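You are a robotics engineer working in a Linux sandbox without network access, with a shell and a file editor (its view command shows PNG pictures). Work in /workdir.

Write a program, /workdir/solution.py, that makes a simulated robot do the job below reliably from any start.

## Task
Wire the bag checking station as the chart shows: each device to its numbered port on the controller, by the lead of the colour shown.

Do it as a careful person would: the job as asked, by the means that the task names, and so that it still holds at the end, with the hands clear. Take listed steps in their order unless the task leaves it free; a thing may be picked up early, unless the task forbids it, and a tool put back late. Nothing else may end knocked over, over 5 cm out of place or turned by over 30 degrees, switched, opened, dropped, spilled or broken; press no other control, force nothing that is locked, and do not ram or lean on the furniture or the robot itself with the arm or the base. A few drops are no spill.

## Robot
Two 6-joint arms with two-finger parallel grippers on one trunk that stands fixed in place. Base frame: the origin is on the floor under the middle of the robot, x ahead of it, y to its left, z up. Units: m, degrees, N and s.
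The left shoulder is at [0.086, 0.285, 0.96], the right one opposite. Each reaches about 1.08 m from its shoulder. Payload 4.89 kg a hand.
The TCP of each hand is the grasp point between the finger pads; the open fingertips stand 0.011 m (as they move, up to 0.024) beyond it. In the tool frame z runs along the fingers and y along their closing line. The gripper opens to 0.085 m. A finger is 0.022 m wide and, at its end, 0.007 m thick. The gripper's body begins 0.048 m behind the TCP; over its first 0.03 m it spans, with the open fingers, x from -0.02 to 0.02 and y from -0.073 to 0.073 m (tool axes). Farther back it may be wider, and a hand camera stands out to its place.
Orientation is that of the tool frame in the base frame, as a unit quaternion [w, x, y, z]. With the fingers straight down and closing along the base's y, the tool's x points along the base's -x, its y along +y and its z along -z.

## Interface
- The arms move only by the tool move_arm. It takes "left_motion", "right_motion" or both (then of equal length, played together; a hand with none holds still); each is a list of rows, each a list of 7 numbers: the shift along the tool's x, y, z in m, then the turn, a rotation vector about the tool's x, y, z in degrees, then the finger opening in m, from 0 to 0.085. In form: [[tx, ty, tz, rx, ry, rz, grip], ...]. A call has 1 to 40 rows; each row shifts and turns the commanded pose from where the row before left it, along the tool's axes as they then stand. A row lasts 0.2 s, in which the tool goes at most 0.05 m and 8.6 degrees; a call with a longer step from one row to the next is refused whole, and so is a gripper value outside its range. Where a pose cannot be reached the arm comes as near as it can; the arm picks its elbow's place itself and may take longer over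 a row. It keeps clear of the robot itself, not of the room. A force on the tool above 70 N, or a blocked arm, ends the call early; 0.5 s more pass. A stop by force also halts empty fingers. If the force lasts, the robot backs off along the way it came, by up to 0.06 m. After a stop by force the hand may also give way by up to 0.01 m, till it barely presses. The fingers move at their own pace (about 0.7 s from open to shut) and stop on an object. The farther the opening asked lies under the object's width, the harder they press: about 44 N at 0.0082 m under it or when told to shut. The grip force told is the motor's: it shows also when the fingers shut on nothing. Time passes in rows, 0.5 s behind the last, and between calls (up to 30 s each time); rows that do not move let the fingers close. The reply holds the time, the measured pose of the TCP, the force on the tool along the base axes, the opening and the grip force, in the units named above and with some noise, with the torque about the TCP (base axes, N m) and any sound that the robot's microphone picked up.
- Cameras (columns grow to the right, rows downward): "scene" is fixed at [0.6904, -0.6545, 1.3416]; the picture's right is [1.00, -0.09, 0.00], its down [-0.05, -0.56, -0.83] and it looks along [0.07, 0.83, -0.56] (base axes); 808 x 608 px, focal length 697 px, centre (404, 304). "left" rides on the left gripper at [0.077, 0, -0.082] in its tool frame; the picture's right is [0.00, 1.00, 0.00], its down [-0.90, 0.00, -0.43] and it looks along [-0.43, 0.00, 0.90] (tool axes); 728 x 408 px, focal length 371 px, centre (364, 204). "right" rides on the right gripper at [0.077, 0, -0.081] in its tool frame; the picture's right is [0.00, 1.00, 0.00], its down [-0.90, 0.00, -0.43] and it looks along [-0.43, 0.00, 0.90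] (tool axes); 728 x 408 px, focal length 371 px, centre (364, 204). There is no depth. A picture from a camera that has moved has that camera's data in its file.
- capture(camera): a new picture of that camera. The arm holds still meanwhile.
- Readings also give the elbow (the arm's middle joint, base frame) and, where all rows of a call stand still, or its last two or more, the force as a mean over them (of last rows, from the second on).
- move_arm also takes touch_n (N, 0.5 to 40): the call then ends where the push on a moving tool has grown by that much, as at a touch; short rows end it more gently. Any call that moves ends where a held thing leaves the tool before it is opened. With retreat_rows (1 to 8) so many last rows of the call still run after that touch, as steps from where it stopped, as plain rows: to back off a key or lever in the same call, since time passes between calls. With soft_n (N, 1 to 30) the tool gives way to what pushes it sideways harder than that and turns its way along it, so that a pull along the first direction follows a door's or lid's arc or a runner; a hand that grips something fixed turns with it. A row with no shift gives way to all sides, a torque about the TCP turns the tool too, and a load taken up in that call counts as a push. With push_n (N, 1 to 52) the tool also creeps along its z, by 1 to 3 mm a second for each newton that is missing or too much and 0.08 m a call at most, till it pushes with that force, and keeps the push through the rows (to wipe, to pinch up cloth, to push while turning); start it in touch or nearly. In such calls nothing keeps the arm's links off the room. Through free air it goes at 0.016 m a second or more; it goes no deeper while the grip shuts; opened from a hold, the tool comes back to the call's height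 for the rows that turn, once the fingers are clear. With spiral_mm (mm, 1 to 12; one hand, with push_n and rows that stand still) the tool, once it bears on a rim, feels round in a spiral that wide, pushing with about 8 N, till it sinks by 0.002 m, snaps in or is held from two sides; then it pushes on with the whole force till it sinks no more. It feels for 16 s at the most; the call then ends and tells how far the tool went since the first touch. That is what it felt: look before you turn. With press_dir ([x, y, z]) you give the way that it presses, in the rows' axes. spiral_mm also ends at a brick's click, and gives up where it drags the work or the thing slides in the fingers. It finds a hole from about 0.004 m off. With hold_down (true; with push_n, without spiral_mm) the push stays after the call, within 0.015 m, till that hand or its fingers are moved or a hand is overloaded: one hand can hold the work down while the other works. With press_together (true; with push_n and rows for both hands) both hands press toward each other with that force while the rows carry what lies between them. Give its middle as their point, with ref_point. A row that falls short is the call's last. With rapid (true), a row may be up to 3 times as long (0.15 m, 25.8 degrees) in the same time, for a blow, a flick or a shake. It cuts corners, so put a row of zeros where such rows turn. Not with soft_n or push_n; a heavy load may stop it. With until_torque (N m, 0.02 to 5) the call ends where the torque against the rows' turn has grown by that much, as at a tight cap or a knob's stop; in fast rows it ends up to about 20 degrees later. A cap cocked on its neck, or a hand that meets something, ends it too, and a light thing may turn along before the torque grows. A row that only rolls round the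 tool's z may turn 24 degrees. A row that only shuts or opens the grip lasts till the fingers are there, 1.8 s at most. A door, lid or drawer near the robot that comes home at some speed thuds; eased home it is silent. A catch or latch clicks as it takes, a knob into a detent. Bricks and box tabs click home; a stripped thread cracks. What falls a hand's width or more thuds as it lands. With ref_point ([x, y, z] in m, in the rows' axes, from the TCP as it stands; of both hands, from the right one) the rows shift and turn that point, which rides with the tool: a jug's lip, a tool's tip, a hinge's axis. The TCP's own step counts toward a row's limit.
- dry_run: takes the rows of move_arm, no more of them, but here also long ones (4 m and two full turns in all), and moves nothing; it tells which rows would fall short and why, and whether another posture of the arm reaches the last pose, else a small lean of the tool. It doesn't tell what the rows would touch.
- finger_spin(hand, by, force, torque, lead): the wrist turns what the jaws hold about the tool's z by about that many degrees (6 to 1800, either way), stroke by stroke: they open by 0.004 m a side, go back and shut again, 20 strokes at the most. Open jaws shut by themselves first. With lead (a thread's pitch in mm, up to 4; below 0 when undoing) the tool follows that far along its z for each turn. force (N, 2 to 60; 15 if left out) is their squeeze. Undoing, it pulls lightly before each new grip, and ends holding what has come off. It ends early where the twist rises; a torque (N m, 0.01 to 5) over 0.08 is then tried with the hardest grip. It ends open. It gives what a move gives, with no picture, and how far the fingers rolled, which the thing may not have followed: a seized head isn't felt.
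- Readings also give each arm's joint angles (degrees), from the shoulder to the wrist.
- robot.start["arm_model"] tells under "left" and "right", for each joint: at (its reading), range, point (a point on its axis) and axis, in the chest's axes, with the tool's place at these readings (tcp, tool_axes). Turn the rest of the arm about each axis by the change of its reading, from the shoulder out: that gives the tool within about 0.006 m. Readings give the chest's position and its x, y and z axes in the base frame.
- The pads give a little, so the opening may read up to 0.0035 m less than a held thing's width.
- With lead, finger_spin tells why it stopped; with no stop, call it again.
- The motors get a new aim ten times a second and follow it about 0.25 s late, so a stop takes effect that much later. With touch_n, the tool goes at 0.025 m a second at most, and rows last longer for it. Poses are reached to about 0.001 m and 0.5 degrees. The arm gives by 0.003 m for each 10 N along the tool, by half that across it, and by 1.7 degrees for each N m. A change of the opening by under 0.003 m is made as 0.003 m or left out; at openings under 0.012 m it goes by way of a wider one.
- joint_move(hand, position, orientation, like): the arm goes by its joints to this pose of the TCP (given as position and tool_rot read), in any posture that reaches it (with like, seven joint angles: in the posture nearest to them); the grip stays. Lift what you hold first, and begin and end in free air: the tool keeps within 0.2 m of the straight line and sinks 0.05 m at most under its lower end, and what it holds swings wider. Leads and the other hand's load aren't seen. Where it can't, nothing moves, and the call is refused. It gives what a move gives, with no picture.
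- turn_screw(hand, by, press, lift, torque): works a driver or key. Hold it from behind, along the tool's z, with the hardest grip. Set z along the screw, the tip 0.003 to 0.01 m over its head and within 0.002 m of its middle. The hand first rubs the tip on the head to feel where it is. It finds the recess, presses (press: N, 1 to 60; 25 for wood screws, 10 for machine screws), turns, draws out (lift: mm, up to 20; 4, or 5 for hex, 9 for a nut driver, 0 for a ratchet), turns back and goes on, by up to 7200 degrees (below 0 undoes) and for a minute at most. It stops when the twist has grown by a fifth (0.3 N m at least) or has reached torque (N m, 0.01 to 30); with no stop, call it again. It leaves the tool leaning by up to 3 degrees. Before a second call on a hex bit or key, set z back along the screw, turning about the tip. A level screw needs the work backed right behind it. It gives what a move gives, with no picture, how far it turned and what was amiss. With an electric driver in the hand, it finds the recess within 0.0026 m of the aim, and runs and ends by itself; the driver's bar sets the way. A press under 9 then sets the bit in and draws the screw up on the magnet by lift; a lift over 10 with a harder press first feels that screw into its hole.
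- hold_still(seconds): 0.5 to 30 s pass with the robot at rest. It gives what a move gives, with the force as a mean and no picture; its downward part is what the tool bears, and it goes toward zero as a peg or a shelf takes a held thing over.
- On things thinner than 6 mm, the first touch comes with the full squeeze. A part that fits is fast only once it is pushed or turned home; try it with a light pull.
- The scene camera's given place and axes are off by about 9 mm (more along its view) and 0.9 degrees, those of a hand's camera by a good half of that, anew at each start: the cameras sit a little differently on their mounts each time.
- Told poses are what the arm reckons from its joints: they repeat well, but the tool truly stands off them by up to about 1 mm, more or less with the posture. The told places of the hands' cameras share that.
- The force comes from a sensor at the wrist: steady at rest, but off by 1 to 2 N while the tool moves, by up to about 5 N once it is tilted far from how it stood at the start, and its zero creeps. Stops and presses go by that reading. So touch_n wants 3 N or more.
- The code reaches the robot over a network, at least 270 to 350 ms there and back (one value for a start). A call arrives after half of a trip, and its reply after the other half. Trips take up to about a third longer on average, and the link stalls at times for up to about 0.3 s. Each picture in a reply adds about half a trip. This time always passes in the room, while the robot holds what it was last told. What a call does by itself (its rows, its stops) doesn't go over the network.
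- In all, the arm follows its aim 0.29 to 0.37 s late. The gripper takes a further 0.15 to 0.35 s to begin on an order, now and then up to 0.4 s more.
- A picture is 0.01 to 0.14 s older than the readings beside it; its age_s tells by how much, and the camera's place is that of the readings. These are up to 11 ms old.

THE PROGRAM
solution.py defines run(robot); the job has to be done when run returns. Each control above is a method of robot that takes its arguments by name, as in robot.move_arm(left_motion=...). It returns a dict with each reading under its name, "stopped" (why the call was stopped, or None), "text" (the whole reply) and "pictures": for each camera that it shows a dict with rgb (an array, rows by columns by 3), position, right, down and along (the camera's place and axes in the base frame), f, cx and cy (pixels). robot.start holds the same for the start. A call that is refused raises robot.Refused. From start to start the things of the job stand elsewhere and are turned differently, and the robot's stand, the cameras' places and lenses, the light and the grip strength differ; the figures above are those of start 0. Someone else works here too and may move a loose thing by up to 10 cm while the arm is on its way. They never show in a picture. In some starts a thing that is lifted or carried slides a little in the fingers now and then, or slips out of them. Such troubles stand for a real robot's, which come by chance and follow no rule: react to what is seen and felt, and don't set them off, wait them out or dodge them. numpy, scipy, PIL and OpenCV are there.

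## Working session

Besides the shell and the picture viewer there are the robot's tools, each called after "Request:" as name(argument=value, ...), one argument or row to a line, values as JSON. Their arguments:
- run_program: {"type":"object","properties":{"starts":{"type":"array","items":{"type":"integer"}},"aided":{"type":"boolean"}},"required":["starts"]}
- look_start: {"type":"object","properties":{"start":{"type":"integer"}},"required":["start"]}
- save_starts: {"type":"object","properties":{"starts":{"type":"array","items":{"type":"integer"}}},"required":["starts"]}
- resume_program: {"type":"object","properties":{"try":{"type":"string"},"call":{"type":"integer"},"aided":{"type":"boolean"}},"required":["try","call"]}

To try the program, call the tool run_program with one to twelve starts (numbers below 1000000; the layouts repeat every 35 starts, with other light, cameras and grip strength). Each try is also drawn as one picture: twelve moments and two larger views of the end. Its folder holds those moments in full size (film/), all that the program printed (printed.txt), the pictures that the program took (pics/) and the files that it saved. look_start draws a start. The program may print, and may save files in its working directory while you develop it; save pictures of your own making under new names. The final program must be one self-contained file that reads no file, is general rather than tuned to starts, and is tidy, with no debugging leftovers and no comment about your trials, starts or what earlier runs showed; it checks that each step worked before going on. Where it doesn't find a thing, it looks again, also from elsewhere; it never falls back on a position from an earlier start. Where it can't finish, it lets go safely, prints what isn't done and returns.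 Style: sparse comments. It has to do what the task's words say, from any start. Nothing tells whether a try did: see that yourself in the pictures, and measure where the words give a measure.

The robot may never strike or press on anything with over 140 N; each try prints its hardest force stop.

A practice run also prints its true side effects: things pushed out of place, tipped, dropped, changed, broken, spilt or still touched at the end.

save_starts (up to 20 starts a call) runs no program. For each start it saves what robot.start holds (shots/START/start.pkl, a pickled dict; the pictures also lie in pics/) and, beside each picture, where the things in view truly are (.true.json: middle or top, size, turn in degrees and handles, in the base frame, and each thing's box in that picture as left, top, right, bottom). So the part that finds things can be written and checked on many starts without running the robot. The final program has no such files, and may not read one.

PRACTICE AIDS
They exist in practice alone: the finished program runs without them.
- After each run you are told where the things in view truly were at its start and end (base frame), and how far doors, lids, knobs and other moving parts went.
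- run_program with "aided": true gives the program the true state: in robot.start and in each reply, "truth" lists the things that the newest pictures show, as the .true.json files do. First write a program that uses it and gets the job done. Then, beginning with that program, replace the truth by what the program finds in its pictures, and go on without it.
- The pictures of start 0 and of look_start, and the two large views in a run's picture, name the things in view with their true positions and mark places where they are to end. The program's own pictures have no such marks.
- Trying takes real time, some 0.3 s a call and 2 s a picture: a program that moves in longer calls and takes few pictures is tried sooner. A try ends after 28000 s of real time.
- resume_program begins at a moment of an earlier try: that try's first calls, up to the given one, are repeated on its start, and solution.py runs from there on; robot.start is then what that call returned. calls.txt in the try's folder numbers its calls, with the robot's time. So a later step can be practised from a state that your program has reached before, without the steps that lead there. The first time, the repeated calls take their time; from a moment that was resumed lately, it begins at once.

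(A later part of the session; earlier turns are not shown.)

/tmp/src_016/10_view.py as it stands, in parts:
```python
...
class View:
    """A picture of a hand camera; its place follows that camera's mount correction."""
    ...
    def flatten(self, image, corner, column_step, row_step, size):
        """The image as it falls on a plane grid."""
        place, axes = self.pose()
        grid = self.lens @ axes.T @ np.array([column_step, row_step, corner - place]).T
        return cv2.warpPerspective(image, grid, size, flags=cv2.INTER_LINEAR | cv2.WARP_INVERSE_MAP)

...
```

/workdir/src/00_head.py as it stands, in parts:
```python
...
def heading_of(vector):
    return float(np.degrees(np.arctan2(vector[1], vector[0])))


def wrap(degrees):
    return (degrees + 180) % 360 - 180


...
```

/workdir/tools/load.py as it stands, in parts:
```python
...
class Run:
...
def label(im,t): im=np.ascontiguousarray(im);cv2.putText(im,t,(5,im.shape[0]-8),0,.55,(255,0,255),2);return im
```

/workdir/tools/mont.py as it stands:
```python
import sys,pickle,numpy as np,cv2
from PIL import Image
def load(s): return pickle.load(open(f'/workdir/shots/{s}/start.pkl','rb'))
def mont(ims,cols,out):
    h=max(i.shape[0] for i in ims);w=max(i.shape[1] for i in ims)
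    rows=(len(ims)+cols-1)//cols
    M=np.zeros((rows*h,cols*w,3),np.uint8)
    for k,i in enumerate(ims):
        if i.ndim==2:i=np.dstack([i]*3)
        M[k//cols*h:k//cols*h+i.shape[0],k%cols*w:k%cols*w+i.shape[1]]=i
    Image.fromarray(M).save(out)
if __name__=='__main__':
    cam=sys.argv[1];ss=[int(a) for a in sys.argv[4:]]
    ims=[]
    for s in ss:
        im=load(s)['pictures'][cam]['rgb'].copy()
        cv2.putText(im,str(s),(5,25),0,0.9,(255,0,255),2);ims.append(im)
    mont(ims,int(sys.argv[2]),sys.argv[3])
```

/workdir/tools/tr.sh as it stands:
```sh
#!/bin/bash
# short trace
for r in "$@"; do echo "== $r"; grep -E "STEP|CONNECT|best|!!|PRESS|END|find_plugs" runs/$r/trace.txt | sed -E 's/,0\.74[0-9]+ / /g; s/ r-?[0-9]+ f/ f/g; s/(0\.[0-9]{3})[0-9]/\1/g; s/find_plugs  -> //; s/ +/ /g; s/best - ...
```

View /workdir/view/a.png

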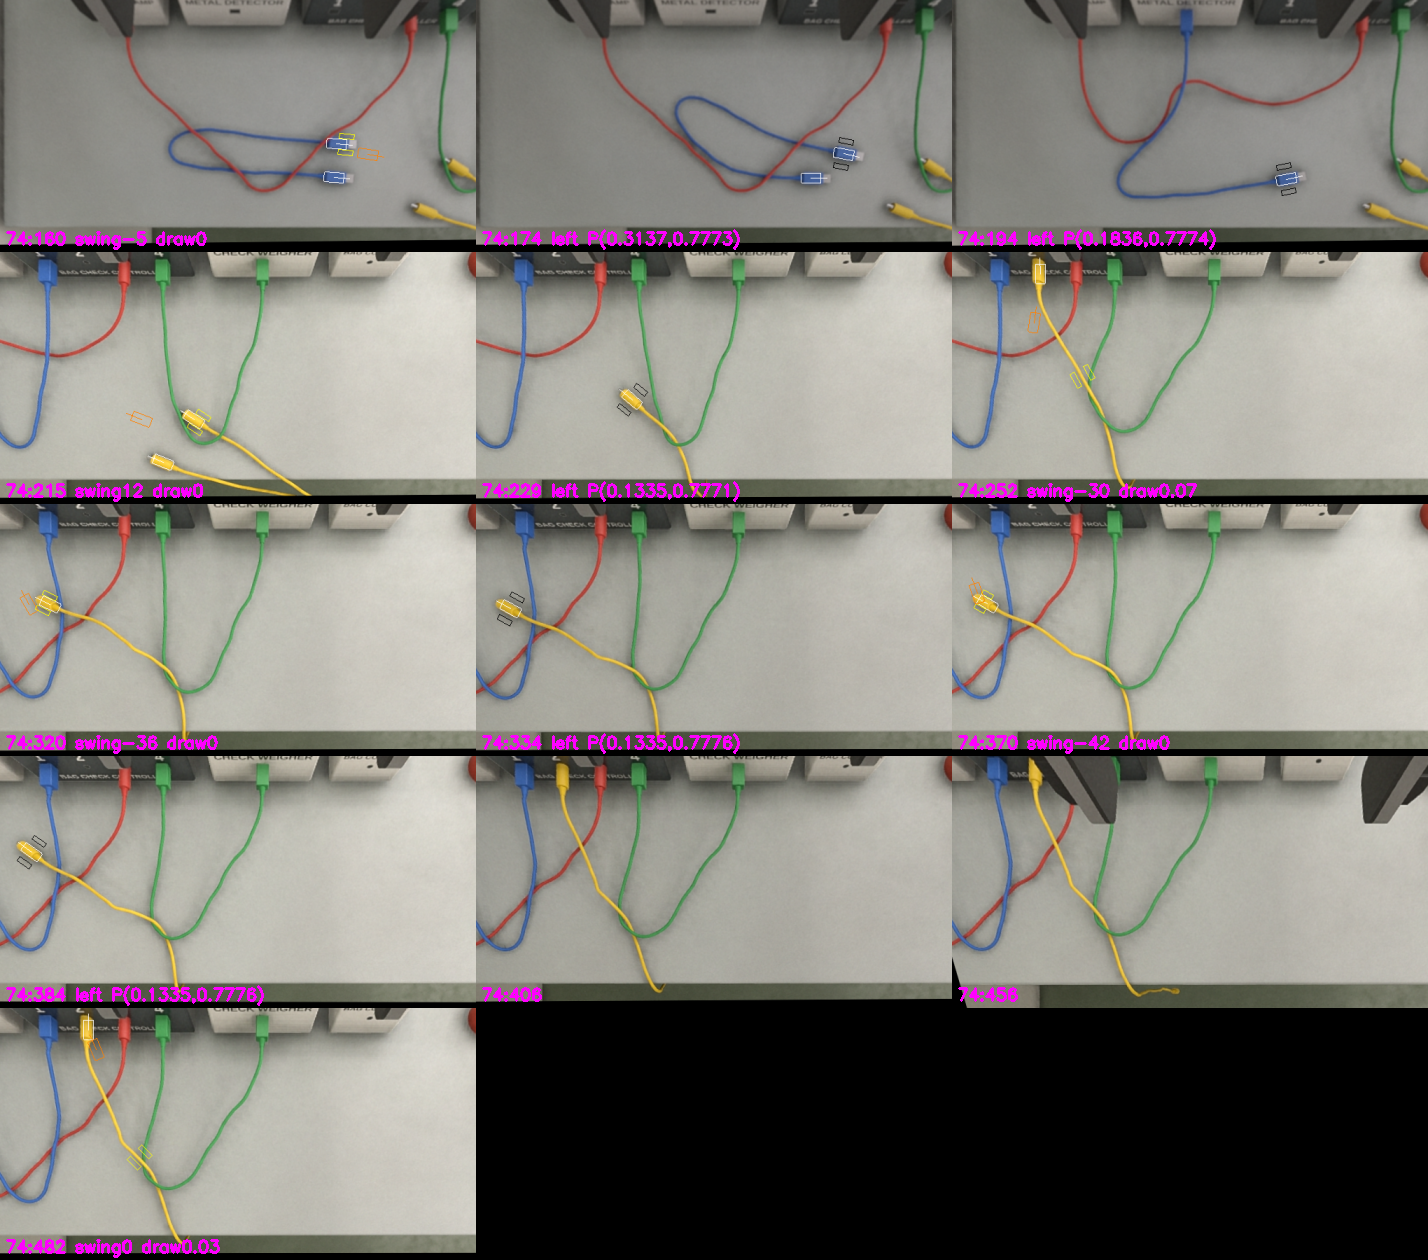

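```bash
cd /workdir; tools/tr.sh 026_start99 | cut -c1-130 | awk '$1>44' | head -60; python tools/t_steps.py 026_start99:44:380
```

```text
== 026_start99
 49 g(0.829,-0.011 h93 p2 f0.97) g(0.793,-0.017 h83 p-1 f0.96) 
 49 D(s0.210 G(0.824,-0.241 h36 t0 w0.016 c0) swing-30 draw0.05 -> g(0.803,-0.053 h59 p0 f0.00)) 
 63 g(0.814,-0.067 h66 p1 f0.96) g(0.779,-0.060 h50 p1 f0.89) 
 63 CONNECT right g(0.779,-0.060 h50 p1 f0.89) P(0.034,0.777)
 84 g(0.877,-0.023 h45 p-3 f0.93) 
 84 D(s0.020 G(0.855,-0.051 h43 t30 w0.016 c0) swing-30 draw0.05 -> g(0.830,-0.040 h16 p0 f0.00)) 
 98 g(0.843,-0.050 h14 p-2 f0.96) 
 98 CONNECT right g(0.843,-0.050 h14 p-2 f0.96) P(-0.094,0.777)
119 r(0.867,0.230 h-99 p-0 f0.94) r(0.820,0.237 h-99 p1 f0.92) 
119 D(s0.300 G(0.820,0.514 h21 t30 w0.016 c0) swing30 draw0.07 -> r(0.821,0.283 h-49 p0 f0.00)) 
133 r(0.821,0.299 h-59 p0 f0.93) r(0.768,0.279 h-63 p-1 f0.91) 
133 CONNECT left r(0.821,0.299 h-59 p0 f0.93) P(0.455,0.777)
153 r(0.771,0.280 h-57 p0 f0.90) 
153 L(G(0.772,0.280 h-57 t0 w0.023 c20) swing16 draw0 -> r(0.801,0.250 h-41 p0 f0.00)) 
167 r(0.802,0.249 h-40 p-4 f0.94) 
167 CONNECT left r(0.802,0.249 h-40 p-4 f0.94) P(0.084,0.777)
188 b(0.716,0.191 h-114 p3 f0.86) b(0.670,0.206 h-113 p5 f0.60) 
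188 CONNECT left b(0.716,0.191 h-114 p3 f0.86) P(0.314,0.777)
209 b(0.681,0.222 h-90 p-0 f0.76) 
209 D(s0.020 G(0.681,0.267 h-89 t0 w0.016 c0) swing-30 draw0.05 -> b(0.706,0.266 h-120 p0 f0.00)) 
223 b(0.722,0.254 h-92 p6 f0.86) 
223 CONNECT left b(0.722,0.254 h-92 p6 f0.86) P(0.184,0.777)
245 y(0.671,0.050 h103 p-1 f0.96) y(0.719,0.049 h106 p1 f0.84) 
245 L(G(0.720,0.049 h-74 t0 w0.023 c12) swing9 draw0 -> y(0.659,0.124 h115 p0 f0.00)) 
259 y(0.634,0.045 h110 p-2 f0.97) y(0.660,0.124 h116 p-3 f0.95) 
259 CONNECT right y(0.660,0.124 h116 p-3 f0.95) P(-0.235,0.777)
280 
286 
292 y(0.896,-0.243 h182 p-3 f0.37) 
292 None 
292 !! step no way to take a plug was found
319 
325 
331 y(0.880,-0.246 h-166 p-1 f0.27) 
331 None 
331 !! step no way to take a plug was found
358 
364 
370 y(0.879,-0.246 h-165 p-1 f0.25) 
370 None 
370 !! step no way to take a plug was found
397 
403 
409 y(0.896,-0.243 h182 p-3 f0.39) 
409 None 
409 !! step no way to take a plug was found
437 y(0.891,-0.271 h170 p-2 f0.22) 
437 None 
437 !! step no way to take a plug was found
461 END t 894.4 cpu 26.7
```

View /workdir/view/a.png

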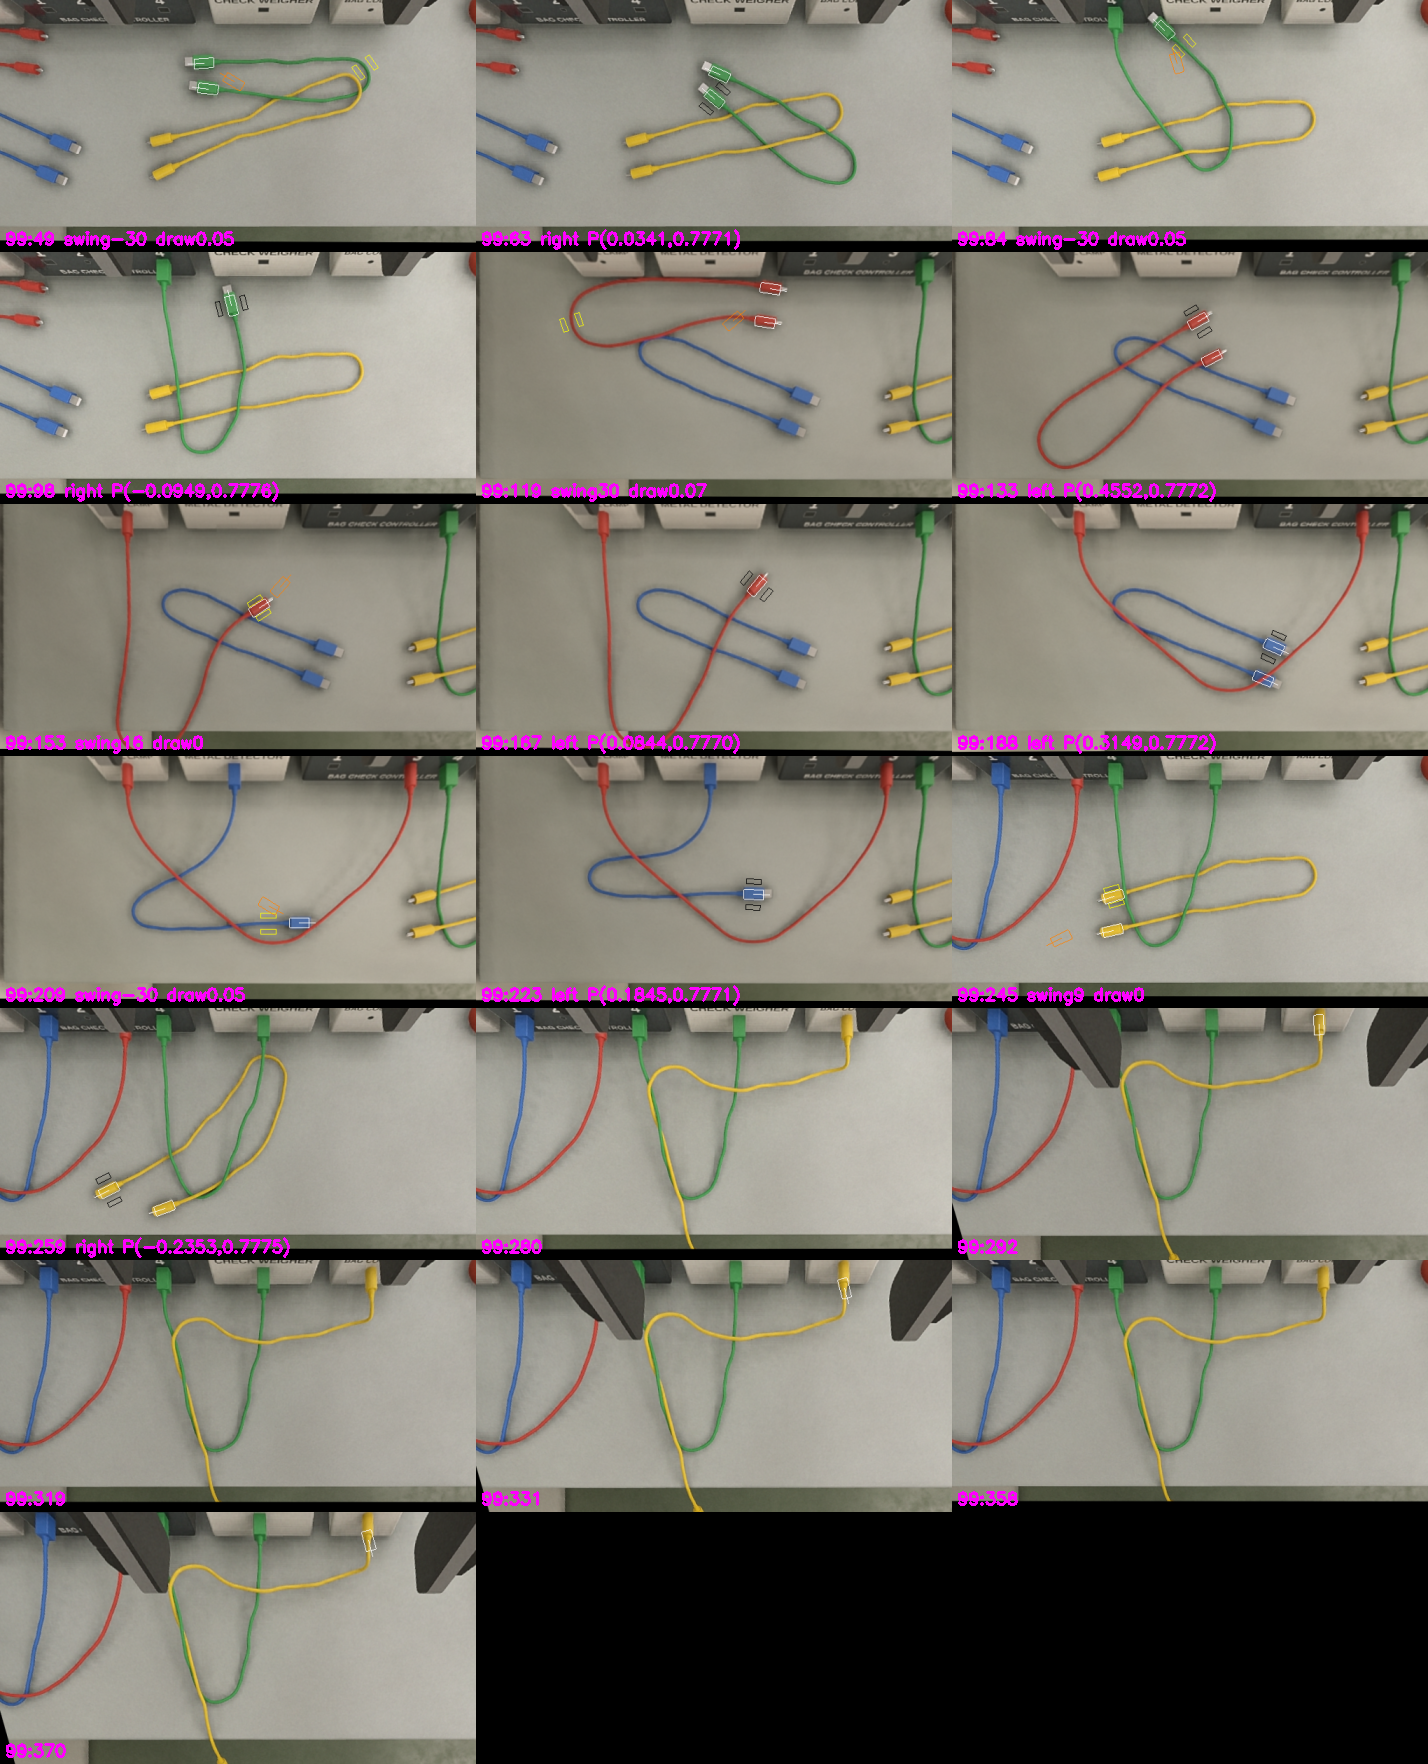

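```bash
cd /workdir; tools/tr.sh 026_start102 | cut -c1-130 | awk '$1>44 && $1<345' | head -60; python tools/t_steps.py 026_start102:120:340
```

```text
 49 g(0.806,0.020 h107 p2 f0.95) g(0.853,0.033 h107 p2 f0.95) 
 49 D(s0.230 G(0.866,-0.203 h-1 t30 w0.016 c0) swing-45 draw0.07 -> g(0.804,-0.016 h46 p0 f0.00)) 
 63 g(0.769,-0.007 h54 p2 f0.92) g(0.804,-0.024 h60 p1 f0.92) 
 63 CONNECT right g(0.769,-0.007 h54 p2 f0.92) P(0.084,0.776)
 84 g(0.844,-0.027 h-2 p-4 f0.88) 
 84 CONNECT right g(0.844,-0.027 h-2 p-4 f0.88) P(-0.044,0.777)
106 r(0.814,0.265 h-124 p2 f0.90) r(0.855,0.236 h-125 p0 f0.89) 
106 L(G(0.859,0.241 h55 t45 w0.023 c54) swing25 draw0 -> r(0.795,0.146 h-100 p0 f0.00)) 
120 r(0.803,0.198 h-104 p1 f0.89) r(0.816,0.262 h-118 p2 f0.59) 
120 L(G(0.816,0.261 h62 t45 w0.023 c310) swing-6 draw0 -> r(0.741,0.142 h-124 p0 f0.00)) 
134 r(0.729,0.156 h-152 p-2 f0.85) r(0.705,0.093,0.751 h-127 p9 f0.71) 
134 D(s0.060 G(0.800,0.203 h59 t0 w0.016 c0) swing90 draw0.12 -> r(0.663,0.257 h-60 p0 f0.00)) 
148 r(0.689,0.284 h-13 p4 f0.84) r(0.709,0.091,0.750 h-129 p11 f0.76) 
148 D(s0.020 G(0.736,0.125 h53 t0 w0.016 c0) swing30 draw0.07 -> r(0.719,0.160,0.750 h-99 p0 f0.00)) 
162 r(0.730,0.161 h-75 p-5 f0.94) r(0.689,0.283,0.750 h-17 p4 f0.89) 
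162 CONNECT left r(0.689,0.283,0.750 h-17 p4 f0.89) P(0.504,0.776)
164 !! pick there is no room to take the plug
171 r(0.730,0.161 h-75 p-5 f0.92) r(0.689,0.283 h-17 p1 f0.81) 
171 CONNECT left r(0.689,0.283 h-17 p1 f0.81) P(0.504,0.776)
173 !! pick there is no room to take the plug
180 r(0.730,0.161 h-76 p-5 f0.96) r(0.689,0.283,0.750 h-17 p5 f0.89) 
180 CONNECT left r(0.730,0.161 h-76 p-5 f0.96) P(0.134,0.776)
202 r(0.689,0.282 h-13 p3 f0.82) 
202 D(s0.020 G(0.646,0.294 h-21 t0 w0.016 c0) swing-60 draw0.07 -> r(0.671,0.350 h-73 p0 f0.00)) 
216 b(0.755,0.209 h-103 p2 f0.88) b(0.686,0.222 h-106 p3 f0.55) 
216 CONNECT left b(0.755,0.209 h-103 p2 f0.88) P(0.364,0.776)
218 !! pick there is no room to take the plug
225 b(0.755,0.208 h-104 p4 f0.93) b(0.686,0.222 h-106 p3 f0.56) 
225 CONNECT left b(0.755,0.208 h-104 p4 f0.93) P(0.364,0.776)
227 !! pick there is no room to take the plug
234 b(0.755,0.208 h-104 p4 f0.89) b(0.686,0.221 h-106 p5 f0.57) 
234 D(s0.020 G(0.766,0.252 h79 t0 w0.016 c0) swing15 draw0.05 -> b(0.754,0.258 h-89 p0 f0.00)) 
248 b(0.690,0.236 h-92 p3 f0.88) b(0.757,0.255 h-85 p1 f0.87) 
248 CONNECT left b(0.757,0.255 h-85 p1 f0.87) P(0.364,0.776)
268 b(0.691,0.245 h-70 p3 f0.93) 
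268 CONNECT left b(0.691,0.245 h-70 p3 f0.93) P(0.234,0.776)
288 
294 
300 
300 !! step no loose plug was seen
307 y(0.690,0.115 h105 p-5 f0.94) y(0.645,0.101 h107 p-2 f0.92) 
307 CONNECT right y(0.690,0.115 h105 p-5 f0.94) P(-0.184,0.777)
328 y(0.674,-0.035 h75 p-1 f0.92) 
328 CONNECT left y(0.674,-0.035 h75 p-1 f0.92) P(0.184,0.776)
331 !! pick there is no room to take the plug
339 y(0.674,-0.035 h75 p-0 f0.91) 
339 CONNECT left y(0.674,-0.035 h75 p-0 f0.91) P(0.184,0.776)
342 !! pick there is no room to take the plug
```

View /workdir/view/a.png

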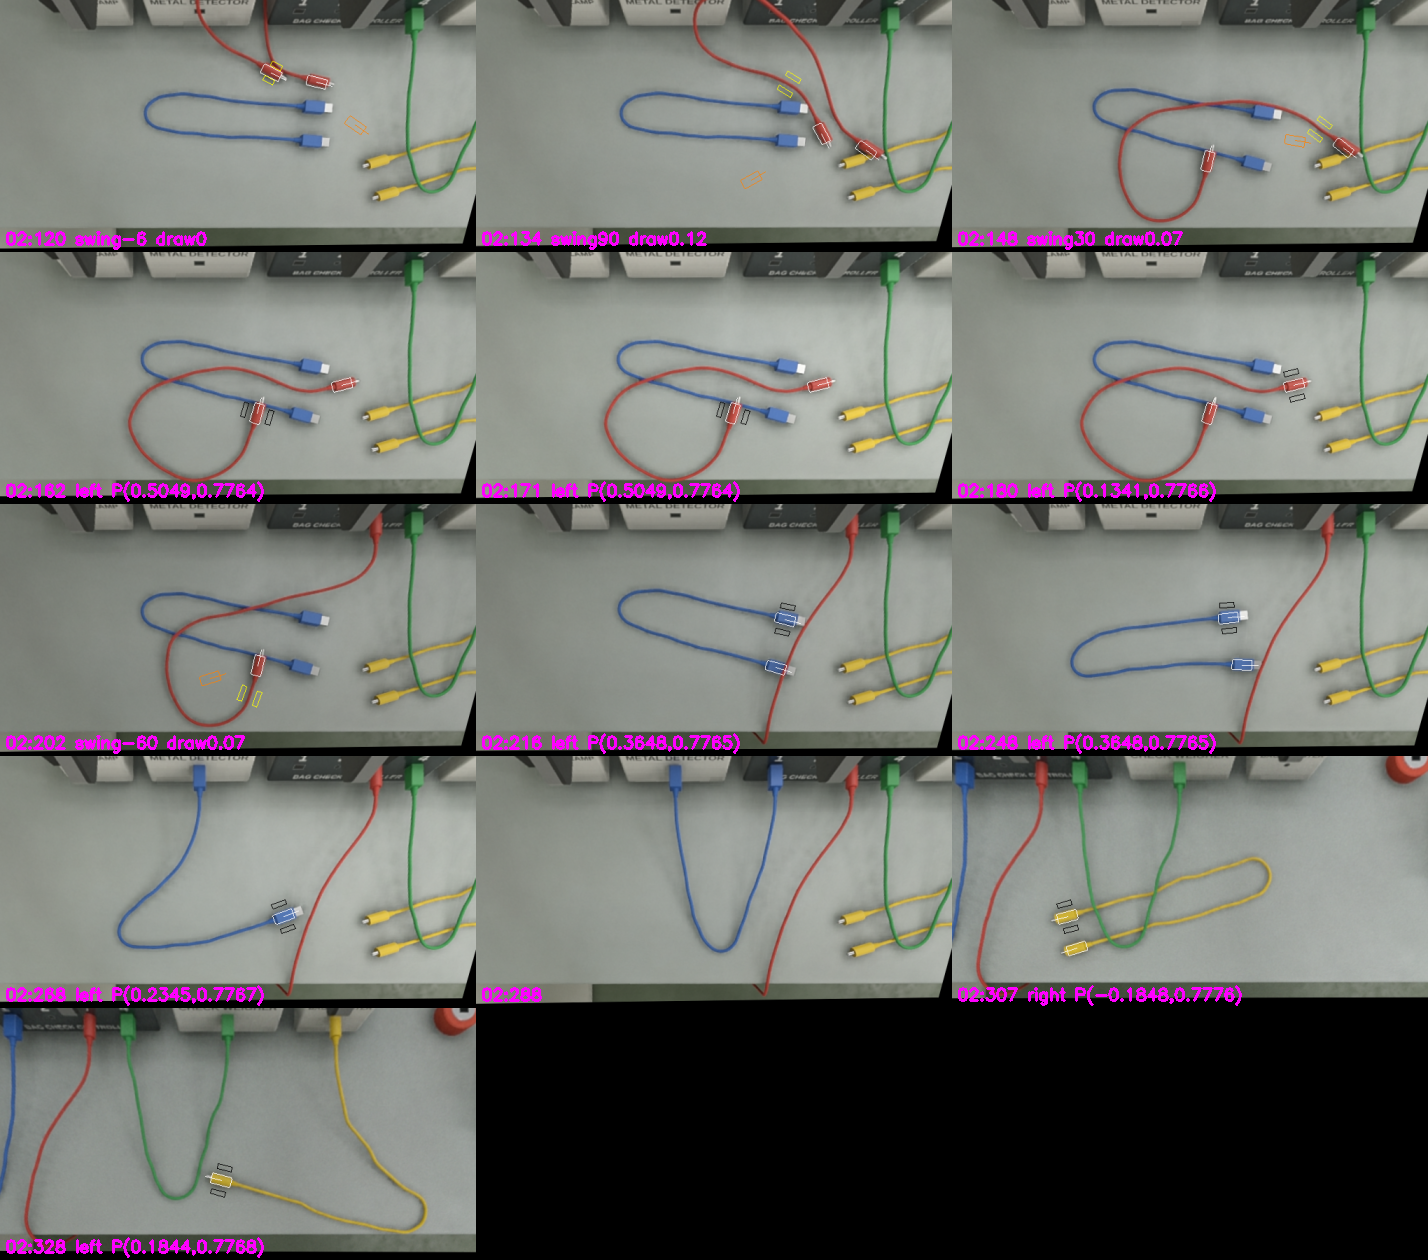

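```bash
cd /workdir; tools/tr.sh 026_start101 | cut -c1-130 | awk '$1>280 && $1<520' | head -40; python - <<'E'
exec(open('/workdir/tools/load.py').read())
for run,a,b in (('026_start101',300,480),('026_start85',280,400)):
    R=Run(run);last=None
    for i,(n,k,r) in enumerate(R.log):
        if a<i<b and n=='move_arm' and 'right_motion' in k:
            j=r['right_joint angles']
            if abs(j[-1])>130 or (last and abs(last[-1])>130):
                ax=Rotation.from_quat(np.roll(r['right_tool_rot'],-1)).as_matrix()
                if last is None or np.abs(np.array(j)-last).max()>12: print(i,len(k['right_motion']),r['right_position'],round(wrap(heading_of(ax[:,1])-90)),j)
            last=np.array(j)
print(R.start['arm_model']['right']['range'])
E
```

```text
299 y(0.674,-0.005 h87 p-2 f0.93) y(0.653,-0.028 h75 p-5 f0.88) 
299 L(G(0.675,0.002 h87 t0 w0.023 c31) swing-3 draw0 -> y(0.689,0.039 h84 p0 f0.00)) 
313 y(0.689,0.043 h85 p-1 f0.96) y(0.640,-0.018 h74 p-2 f0.90) 
313 CONNECT right y(0.689,0.043 h85 p-1 f0.96) P(-0.235,0.775)
334 y(0.634,-0.045 h78 p0 f0.89) 
334 D(s0.020 G(0.625,-0.089 h78 t0 w0.016 c0) swing30 draw0.09 -> y(0.661,-0.131 h108 p0 f0.00)) 
348 y(0.666,-0.123 h96 p2 f0.97) 
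348 CONNECT left y(0.666,-0.123 h96 p2 f0.97) P(0.133,0.777)
349 !! pick the arm has no room for its way
355 y(0.666,-0.123 h96 p2 f0.97) 
355 CONNECT left y(0.666,-0.123 h96 p2 f0.97) P(0.133,0.777)
356 !! pick the arm has no room for its way
362 y(0.666,-0.123 h96 p2 f0.95) 
362 D(s0.020 G(0.671,-0.169 h-84 t0 w0.016 c0) swing-15 draw0.03 -> y(0.661,-0.153 h81 p0 f0.00)) 
376 y(0.658,-0.149 h80 p2 f0.93) 
376 CONNECT left y(0.658,-0.149 h80 p2 f0.93) P(0.133,0.777)
380 !! pick a pose was not reached
387 y(0.658,-0.148 h80 p1 f0.91) 
387 CONNECT left y(0.658,-0.148 h80 p1 f0.91) P(0.133,0.777)
391 !! pick a pose was not reached
416 y(0.658,-0.149 h80 p2 f0.93) 
416 L(G(0.659,-0.149 h80 t0 w0.023 c13) swing-3 draw0 -> y(0.673,-0.134 h77 p0 f0.00)) 
430 y(0.673,-0.133 h78 p3 f0.97) 
430 CONNECT left y(0.673,-0.133 h78 p3 f0.97) P(0.133,0.777)
433 !! pick there is no room to take the plug
442 y(0.673,-0.133 h78 p2 f0.97) 
442 CONNECT left y(0.673,-0.133 h78 p2 f0.97) P(0.133,0.777)
445 !! pick there is no room to take the plug
451 !! step a pose was not reached
457 !! step a pose was not reached
463 !! step a pose was not reached
469 !! step a pose was not reached
475 !! step a pose was not reached
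481 !! stands_out a pose was not reached
487 !! stands_out a pose was not reached
493 !! stands_out a pose was not reached
499 !! stands_out a pose was not reached
505 !! stands_out a pose was not reached
511 !! stands_out a pose was not reached
517 !! stands_out a pose was not reachedTraceback (most recent call last):
  File "<stdin>", line 7, in <module>
ValueError: The truth value of an array with more than one element is ambiguous. Use a.any() or a.all()
```

```bash
cd /workdir; python - <<'E'
exec(open('/workdir/tools/load.py').read())
R=Run('026_start101')
for i,(n,k,r) in enumerate(R.log):
    if (374<i<384 or 428<i<456) and n=='move_arm':
        h='left' if 'left_motion' in k else 'right'
        ax=Rotation.from_quat(np.roll(r[h+'_tool_rot'],-1)).as_matrix()
        print(i,h,len(k[h+'_motion']),r[h+'_position'],round(wrap(heading_of(ax[:,1])-90)),r[h+'_joint angles'],r[h+'_elbow'])
print(R.start['arm_model']['left']['range']);print(R.log[378][2]['text'][:600])
E
grep -n "pose was not\|no room for its way" -B3 runs/026_start85/trace.txt | cut -c1-140 | head -40
```

```text
375 right 5 [0.7341, 0.0264, 0.9379] 0 [21.8, 65.7, 0.0, 15.2, 62.0, 82.7, 20.7] [0.4171, -0.2701, 1.135]
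377 right 10 [0.5495, -0.3003, 1.0195] 0 [-1.7, 1.9, 0.0, 106.4, 108.1, 89.8, -1.5] [0.074, -0.4131, 1.3849]
378 left 18 [0.6549, -0.174, 0.8919] 81 [40.7, 67.0, 0.0, 21.3, 77.6, 107.2, 122.9] [0.352, 0.1592, 1.1263]
379 left 3 [0.655, -0.1738, 0.8922] 80 [40.7, 66.9, 0.0, 21.5, 77.7, 107.2, 122.8] [0.352, 0.16, 1.1269]
380 left 3 [0.655, -0.1738, 0.8921] 80 [40.7, 66.9, 0.0, 21.5, 77.7, 107.2, 122.8] [0.352, 0.16, 1.1269]
381 left 15 [0.549, 0.4001, 1.0197] 0 [-13.7, -0.1, 0.0, 108.4, 108.1, 89.8, -13.6] [0.0608, 0.413, 1.3849]
382 right 10 [0.733, 0.0174, 0.9288] 0 [24.6, 42.5, 0.0, 65.3, 116.0, 94.0, 24.4] [0.318, -0.294, 1.273]
429 right 5 [0.733, 0.0271, 0.9384] 0 [21.8, 65.9, 0.0, 14.6, 61.5, 82.7, 20.7] [0.4181, -0.2692, 1.133]
431 right 10 [0.5488, -0.2999, 1.0181] 0 [-1.8, 1.9, 0.0, 106.6, 108.3, 89.7, -1.7] [0.074, -0.4131, 1.3849]
432 left 18 [0.6699, -0.1575, 0.809] 78 [39.3, 67.3, 0.0, 33.2, 90.9, 107.5, 118.5] [0.3589, 0.1661, 1.1239]
434 left 4 [0.6675, -0.169, 0.8416] 78 [39.9, 67.8, 0.0, 27.3, 85.4, 107.4, 119.2] [0.357, 0.162, 1.121]
435 left 2 [0.6666, -0.1744, 0.9096] 78 [40.2, 69.4, 0.0, 14.0, 73.7, 107.3, 119.4] [0.359, 0.1579, 1.11]
436 left 15 [0.5476, 0.399, 1.0236] 0 [-13.4, -0.6, 0.0, 108.4, 108.0, 90.2, -13.2] [0.0569, 0.4121, 1.3851]
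437 right 10 [0.7335, 0.0158, 0.9293] 0 [24.4, 42.4, 0.0, 65.4, 116.0, 93.7, 24.1] [0.3179, -0.295, 1.2741]
439 right 5 [0.7227, -0.0829, 1.0681] 0 [15.8, 39.4, 0.0, 45.8, 78.0, 87.7, 15.5] [0.3179, -0.3399, 1.2877]
441 right 5 [0.7338, 0.0264, 0.9388] 0 [21.8, 65.7, 0.0, 14.9, 61.8, 82.8, 20.8] [0.417, -0.2699, 1.1349]
443 right 10 [0.5489, -0.3005, 1.0208] 0 [-1.6, 1.7, 0.0, 106.4, 108.1, 90.1, -1.3] [0.073, -0.413, 1.3849]
444 left 18 [0.6665, -0.1588, 0.8104] 78 [39.5, 66.7, 0.0, 34.2, 91.4, 107.6, 118.6] [0.3569, 0.1661, 1.1281]
446 left 4 [0.6651, -0.1638, 0.8249] 78 [39.8, 66.7, 0.0, 31.9, 89.1, 107.5, 118.9] [0.3549, 0.1652, 1.1281]
447 left 3 [0.6641, -0.1664, 0.8437] 78 [40.0, 66.4, 0.0, 29.8, 86.6, 107.5, 119.1] [0.354, 0.164, 1.1299]
448 left 2 [0.6642, -0.1663, 0.8452] 78 [40.0, 66.4, 0.0, 29.5, 86.4, 107.5, 119.1] [0.354, 0.164, 1.1299]
449 left 3 [0.6641, -0.1663, 0.8451] 78 [40.0, 66.4, 0.0, 29.5, 86.4, 107.5, 119.1] [0.354, 0.164, 1.1299]
450 left 2 [0.6642, -0.1663, 0.8451] 78 [40.0, 66.4, 0.0, 29.5, 86.4, 107.5, 119.1] [0.354, 0.164, 1.1299]
451 left 2 [0.6642, -0.1663, 0.8452] 78 [40.0, 66.4, 0.0, 29.5, 86.4, 107.5, 119.1] [0.354, 0.164, 1.1299]
452 left 3 [0.6642, -0.1663, 0.8452] 78 [40.0, 66.4, 0.0, 29.5, 86.4, 107.5, 119.1] [0.354, 0.164, 1.1299]
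453 left 2 [0.6642, -0.1663, 0.8452] 78 [40.0, 66.4, 0.0, 29.5, 86.4, 107.5, 119.1] [0.354, 0.164, 1.1299]
454 left 2 [0.6642, -0.1663, 0.8452] 78 [40.0, 66.4, 0.0, 29.5, 86.4, 107.5, 119.1] [0.354, 0.164, 1.1299]
455 left 3 [0.6642, -0.1663, 0.8452] 78 [40.0, 66.4, 0.0, 29.5, 86.4, 107.5, 119.1] [0.354, 0.164, 1.1299]
[[-170.0, 170.0], [-95.0, 112.0], [0.0, 0.0], [2.0, 164.0], [-66.0, 273.0], [-170.0, 170.0], [-175.0, 175.0]]
t: 851.4
left_position: [0.6549, -0.174, 0.8919]
left_tool_rot: [0.134, -0.636, 0.751, 0.113]
left_wrist_force: [-0.4, 1.5, 1.4]
left_ft_torque: [-0.27, -0.04, -0.05]
left_gripper_width: 0.0403
left_gripper_force: 0.0
left_joint angles: [40.7, 67.0, 0.0, 21.3, 77.6, 107.2, 122.9]
left_elbow: [0.352, 0.1592, 1.1263]
left hand out of reach, approached as far as the arm can: row 16 (row 16: the arm would meet the other arm; short by 0.015 m and 0.0 degrees)
right_position: [0.5497, -0.2996, 1.0195]
right_tool_rot: [-0.002, 0.002, 1.0, 0.001]
right_wrist_force: [-0.2, 1.0, -0.2]
right_ft_torque: [
54-101   grip right 0.0000 -> None (0.0139, 26.7)
55-103   fit_held  -> g(0.8494,-0.0945,0.7731 h0 p18 r0 f0.85) 
56-103   sight_port  -> [0.886, -0.0948, 0.7779] 
57:103   !! insert the arm has no room for its way
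--
218-322   find_plugs  -> y(0.6794,-0.1282,0.7462 h87 p3 r0 f0.93) 
219-322   plan_grasp  -> G(0.679,-0.130 h87 t20 w0.030 c0) 
220-322 CONNECT left y(0.6794,-0.1282,0.7462 h87 p3 r0 f0.93) P(0.1354,0.7769)
221:323   !! pick the arm has no room for its way
--
223-329   find_plugs  -> y(0.6795,-0.1282,0.7462 h87 p3 r0 f0.92) 
224-329   plan_grasp  -> G(0.679,-0.130 h87 t20 w0.030 c0) 
225-329 CONNECT left y(0.6795,-0.1282,0.7462 h87 p3 r0 f0.92) P(0.1354,0.7769)
226:330   !! pick the arm has no room for its way
--
236-350   find_plugs  -> y(0.6678,-0.1513,0.7462 h73 p2 r0 f0.94) 
237-350   plan_grasp  -> G(0.667,-0.153 h73 t20 w0.030 c0) 
238-350 CONNECT left y(0.6678,-0.1513,0.7462 h73 p2 r0 f0.94) P(0.1354,0.7769)
239:354   !! pick a pose was not reached
--
241-361   find_plugs  -> y(0.6678,-0.1513,0.7462 h73 p3 r0 f0.92) 
242-361   plan_grasp  -> G(0.667,-0.153 h73 t20 w0.030 c0) 
243-361 CONNECT left y(0.6678,-0.1513,0.7462 h73 p3 r0 f0.92) P(0.1354,0.7769)
244:365   !! pick a pose was not reached
```

```bash
cd /workdir; ls shots | wc -l; ls shots/0 shots/0/pics; python - <<'E'
import json,glob
d=json.load(open(sorted(glob.glob('/workdir/shots/0/pics/*scene*.true.json'))[0]));print(str(d)[:900])
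E
ls runs | sed 's/_start.*//' | uniq -c | tr '\n' ' '
```

```text
40
shots/0:
pics
start.pkl

shots/0/pics:
000_left.json
000_left.png
000_left.true.json
000_right.json
000_right.png
000_right.true.json
000_scene.json
000_scene.png
000_scene.true.json
{'time_s': 0.0, 'things': [{'name': 'blue lead', 'centre': [0.76, 0.264, 0.743], 'corners': [[0.789, 0.359, 0.742], [0.69, 0.174, 0.747], [0.734, 0.153, 0.747], [0.813, 0.348, 0.742]], 'top_z': 0.747, 'box': [348, 263, 423, 335]}, {'name': 'blue plug', 'centre': [0.68, 0.153, 0.747], 'size': [0.016, 0.014, 0.051], 'yaw': 154.0, 'tilt': 90, 'foot_top_z': [0.74, 0.754], 'box': [330, 326, 350, 349]}, {'name': 'blue plug', 'centre': [0.723, 0.132, 0.747], 'size': [0.016, 0.014, 0.051], 'yaw': 154.0, 'tilt': 90, 'foot_top_z': [0.74, 0.754], 'box': [361, 333, 381, 357]}, {'name': 'yellow lead', 'centre': [0.667, -0.148, 0.743], 'corners': [[0.677, -0.004, 0.747], [0.635, -0.269, 0.742], [0.669, -0.274, 0.742], [0.695, -0.012, 0.747]], 'top_z': 0.747, 'box': [287, 411, 357, 608]}, {'name': 'yellow plug', 'centre': [0.681, 0.017, 0.747], 'size': [0.014, 0.014, 0.048], 'yaw': -11.0, 'tilt': 90, '
      1 002       1 004       1 005       1 006       1 007      12 008       1 009       1 010       3 011       1 012       1 013       4 014       6 015       4 016       1 017       1 018       1 019       1 020      12 021       1 022       1 023       1 024       1 025      12 026 
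```

```bash
cd /workdir; python - <<'E'
exec(open('/workdir/tools/load.py').read())
import json
ims=[]
for s in range(35):
    p=f'shots/{s}/pics/000_scene';m=json.load(open(p+'.json'));
    st=pickle.load(open(f'shots/{s}/start.pkl','rb'));pic=st['pictures']['scene']
    v=View(pic,'left',{'left':np.zeros(6)},None,.085)
    im=np.ascontiguousarray(v.flatten(v.rgb,np.array([.93,.65,.742]),np.array([0,-.003,0]),np.array([-.003,0,0]),(340,125)))
    ims.append(label(im,str(s)))
mont(ims,4,'/workdir/view/a.png')
E
```

```text
(no output)
```

View /workdir/view/a.png

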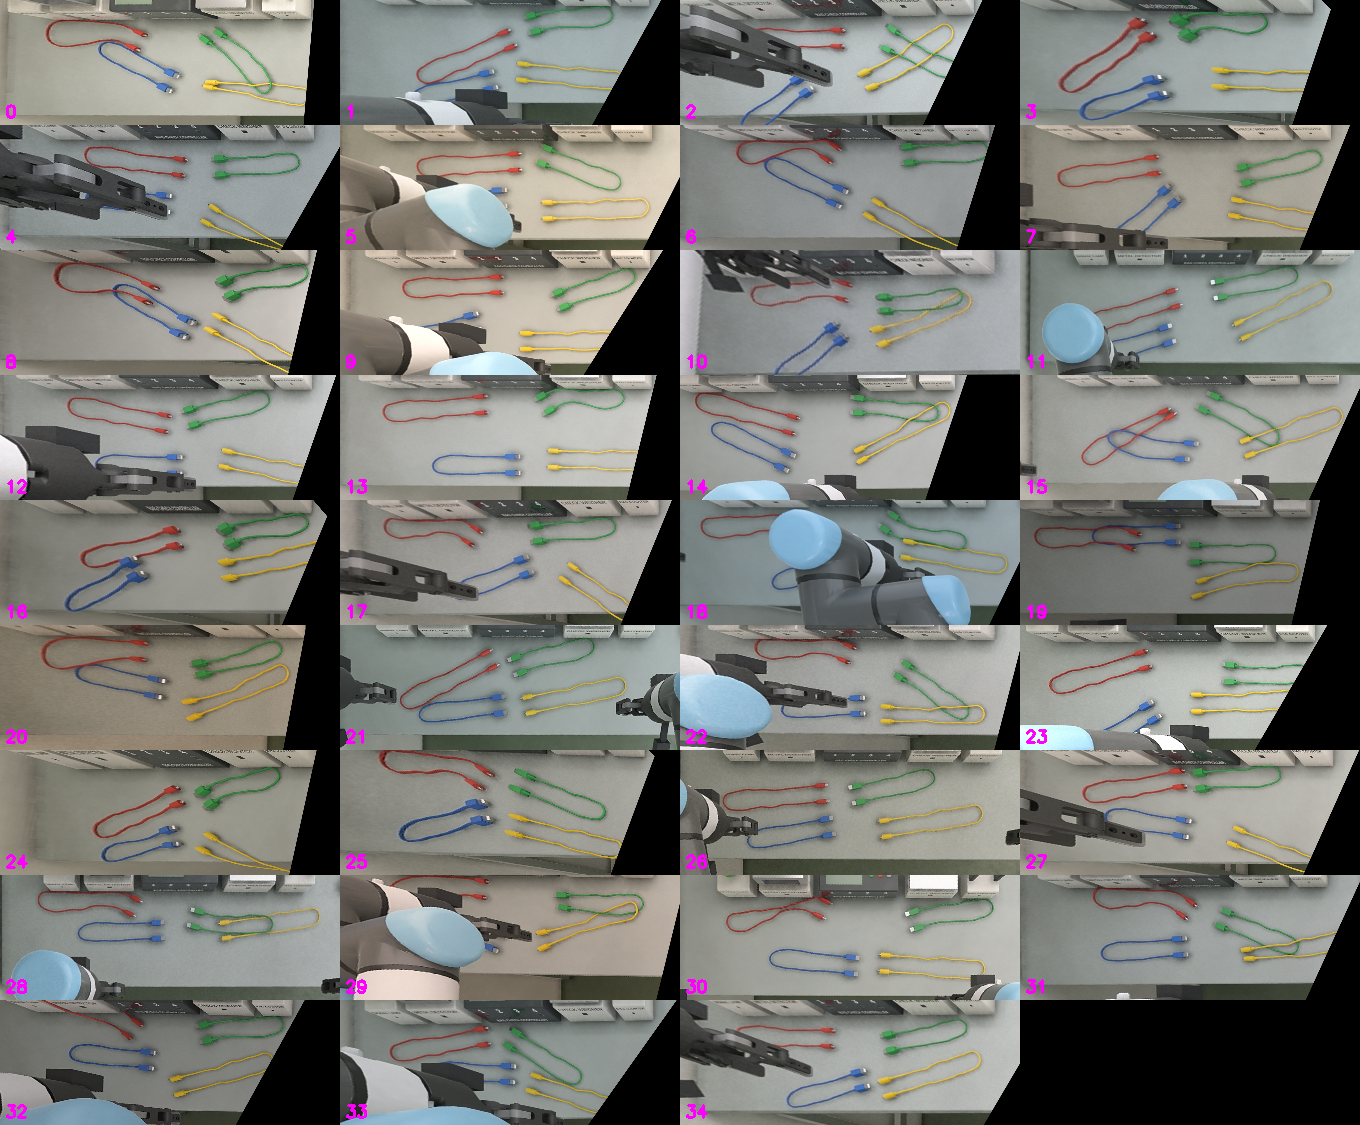

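```bash
cd /workdir; tools/tr.sh 026_start70 | cut -c1-120 | awk '$1>44 && $1<140' | head -30;  tools/tr.sh 026_start97 | cut -c1-120 | awk '$1>44 && $1<125' | head -30; python tools/t_steps.py 026_start70:44:130 026_start70:290:420 026_start97:44:125
```

```text
 49 g(0.822,0.028 h51 p-2 f0.85) g(0.841,-0.014 h56 p1 f0.83) 
 49 D(s0.020 G(0.818,-0.051 h53 t0 w0.016 c0) swing-15 draw0.03 -> g(0.819,-0.034 h41 p0 f0.00)) 
 63 g(0.817,0.019 h48 p-2 f0.89) g(0.825,-0.027 h55 p2 f0.86) 
 63 CONNECT right g(0.825,-0.027 h55 p2 f0.86) P(-0.096,0.776)
 65 !! pick there is no room to take the plug
 72 g(0.817,0.019 h49 p-1 f0.89) g(0.825,-0.027 h55 p2 f0.86) 
 72 CONNECT right g(0.825,-0.027 h55 p2 f0.86) P(-0.096,0.776)
 74 !! pick there is no room to take the plug
 81 g(0.817,0.020 h48 p-2 f0.91) g(0.825,-0.027 h55 p2 f0.90) 
 81 D(s0.020 G(0.801,-0.064 h52 t0 w0.016 c0) swing0 draw0.03 -> g(0.808,-0.052 h55 p0 f0.00)) 
 95 g(0.816,0.017 h47 p-4 f0.89) g(0.831,-0.047 h52 p2 f0.81) 
 95 CONNECT right g(0.831,-0.047 h52 p2 f0.81) P(-0.096,0.776)
116 g(0.888,-0.096 h1 p1 f0.92) 
116 None 
116 !! step no way to take a plug was found
123 r(0.840,0.231 h-118 p6 f0.89) r(0.797,0.251 h-117 p6 f0.89) 
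123 L(G(0.839,0.229 h62 t30 w0.023 c56) swing45 draw0 -> r(0.795,0.171 h-74 p0 f0.00)) 
137 r(0.789,0.179 h-95 p-1 f0.89) r(0.807,0.248 h-109 p0 f0.62) 
137 L(G(0.812,0.262 h71 t15 w0.023 c283) swing2 draw0 -> r(0.687,0.278 h-106 p0 f0.00)) 
 50 r(0.863,0.184 h-82 p2 f0.95) r(0.816,0.176 h-80 p-2 f0.91) 
 50 D(s0.260 G(0.815,0.462 h-47 t0 w0.016 c0) swing30 draw0.09 -> r(0.805,0.253 h-50 p0 f0.00)) 
 64 r(0.777,0.246 h-47 p-3 f0.90) r(0.820,0.274 h-59 p-0 f0.87) 
 64 CONNECT left r(0.820,0.274 h-59 p-0 f0.87) P(0.455,0.777)
 84 r(0.772,0.251 h-45 p-3 f0.90) 
 84 CONNECT left r(0.772,0.251 h-45 p-3 f0.90) P(0.084,0.777)
105 g(0.813,0.109 h99 p0 f0.57) 
105 L(G(0.811,0.123 h99 t15 w0.025 c607) swing-2 draw0 -> g(0.723,0.079 h97 p0 f0.00)) 
119 g(0.721,0.083 h108 p2 f0.96) g(0.860,0.118 h91 p1 f0.74) 
119 D(s0.220 G(0.842,-0.115 h33 t15 w0.016 c0) swing-30 draw0.12 -> g(0.789,0.020 h54 p0 f0.00)) 
```

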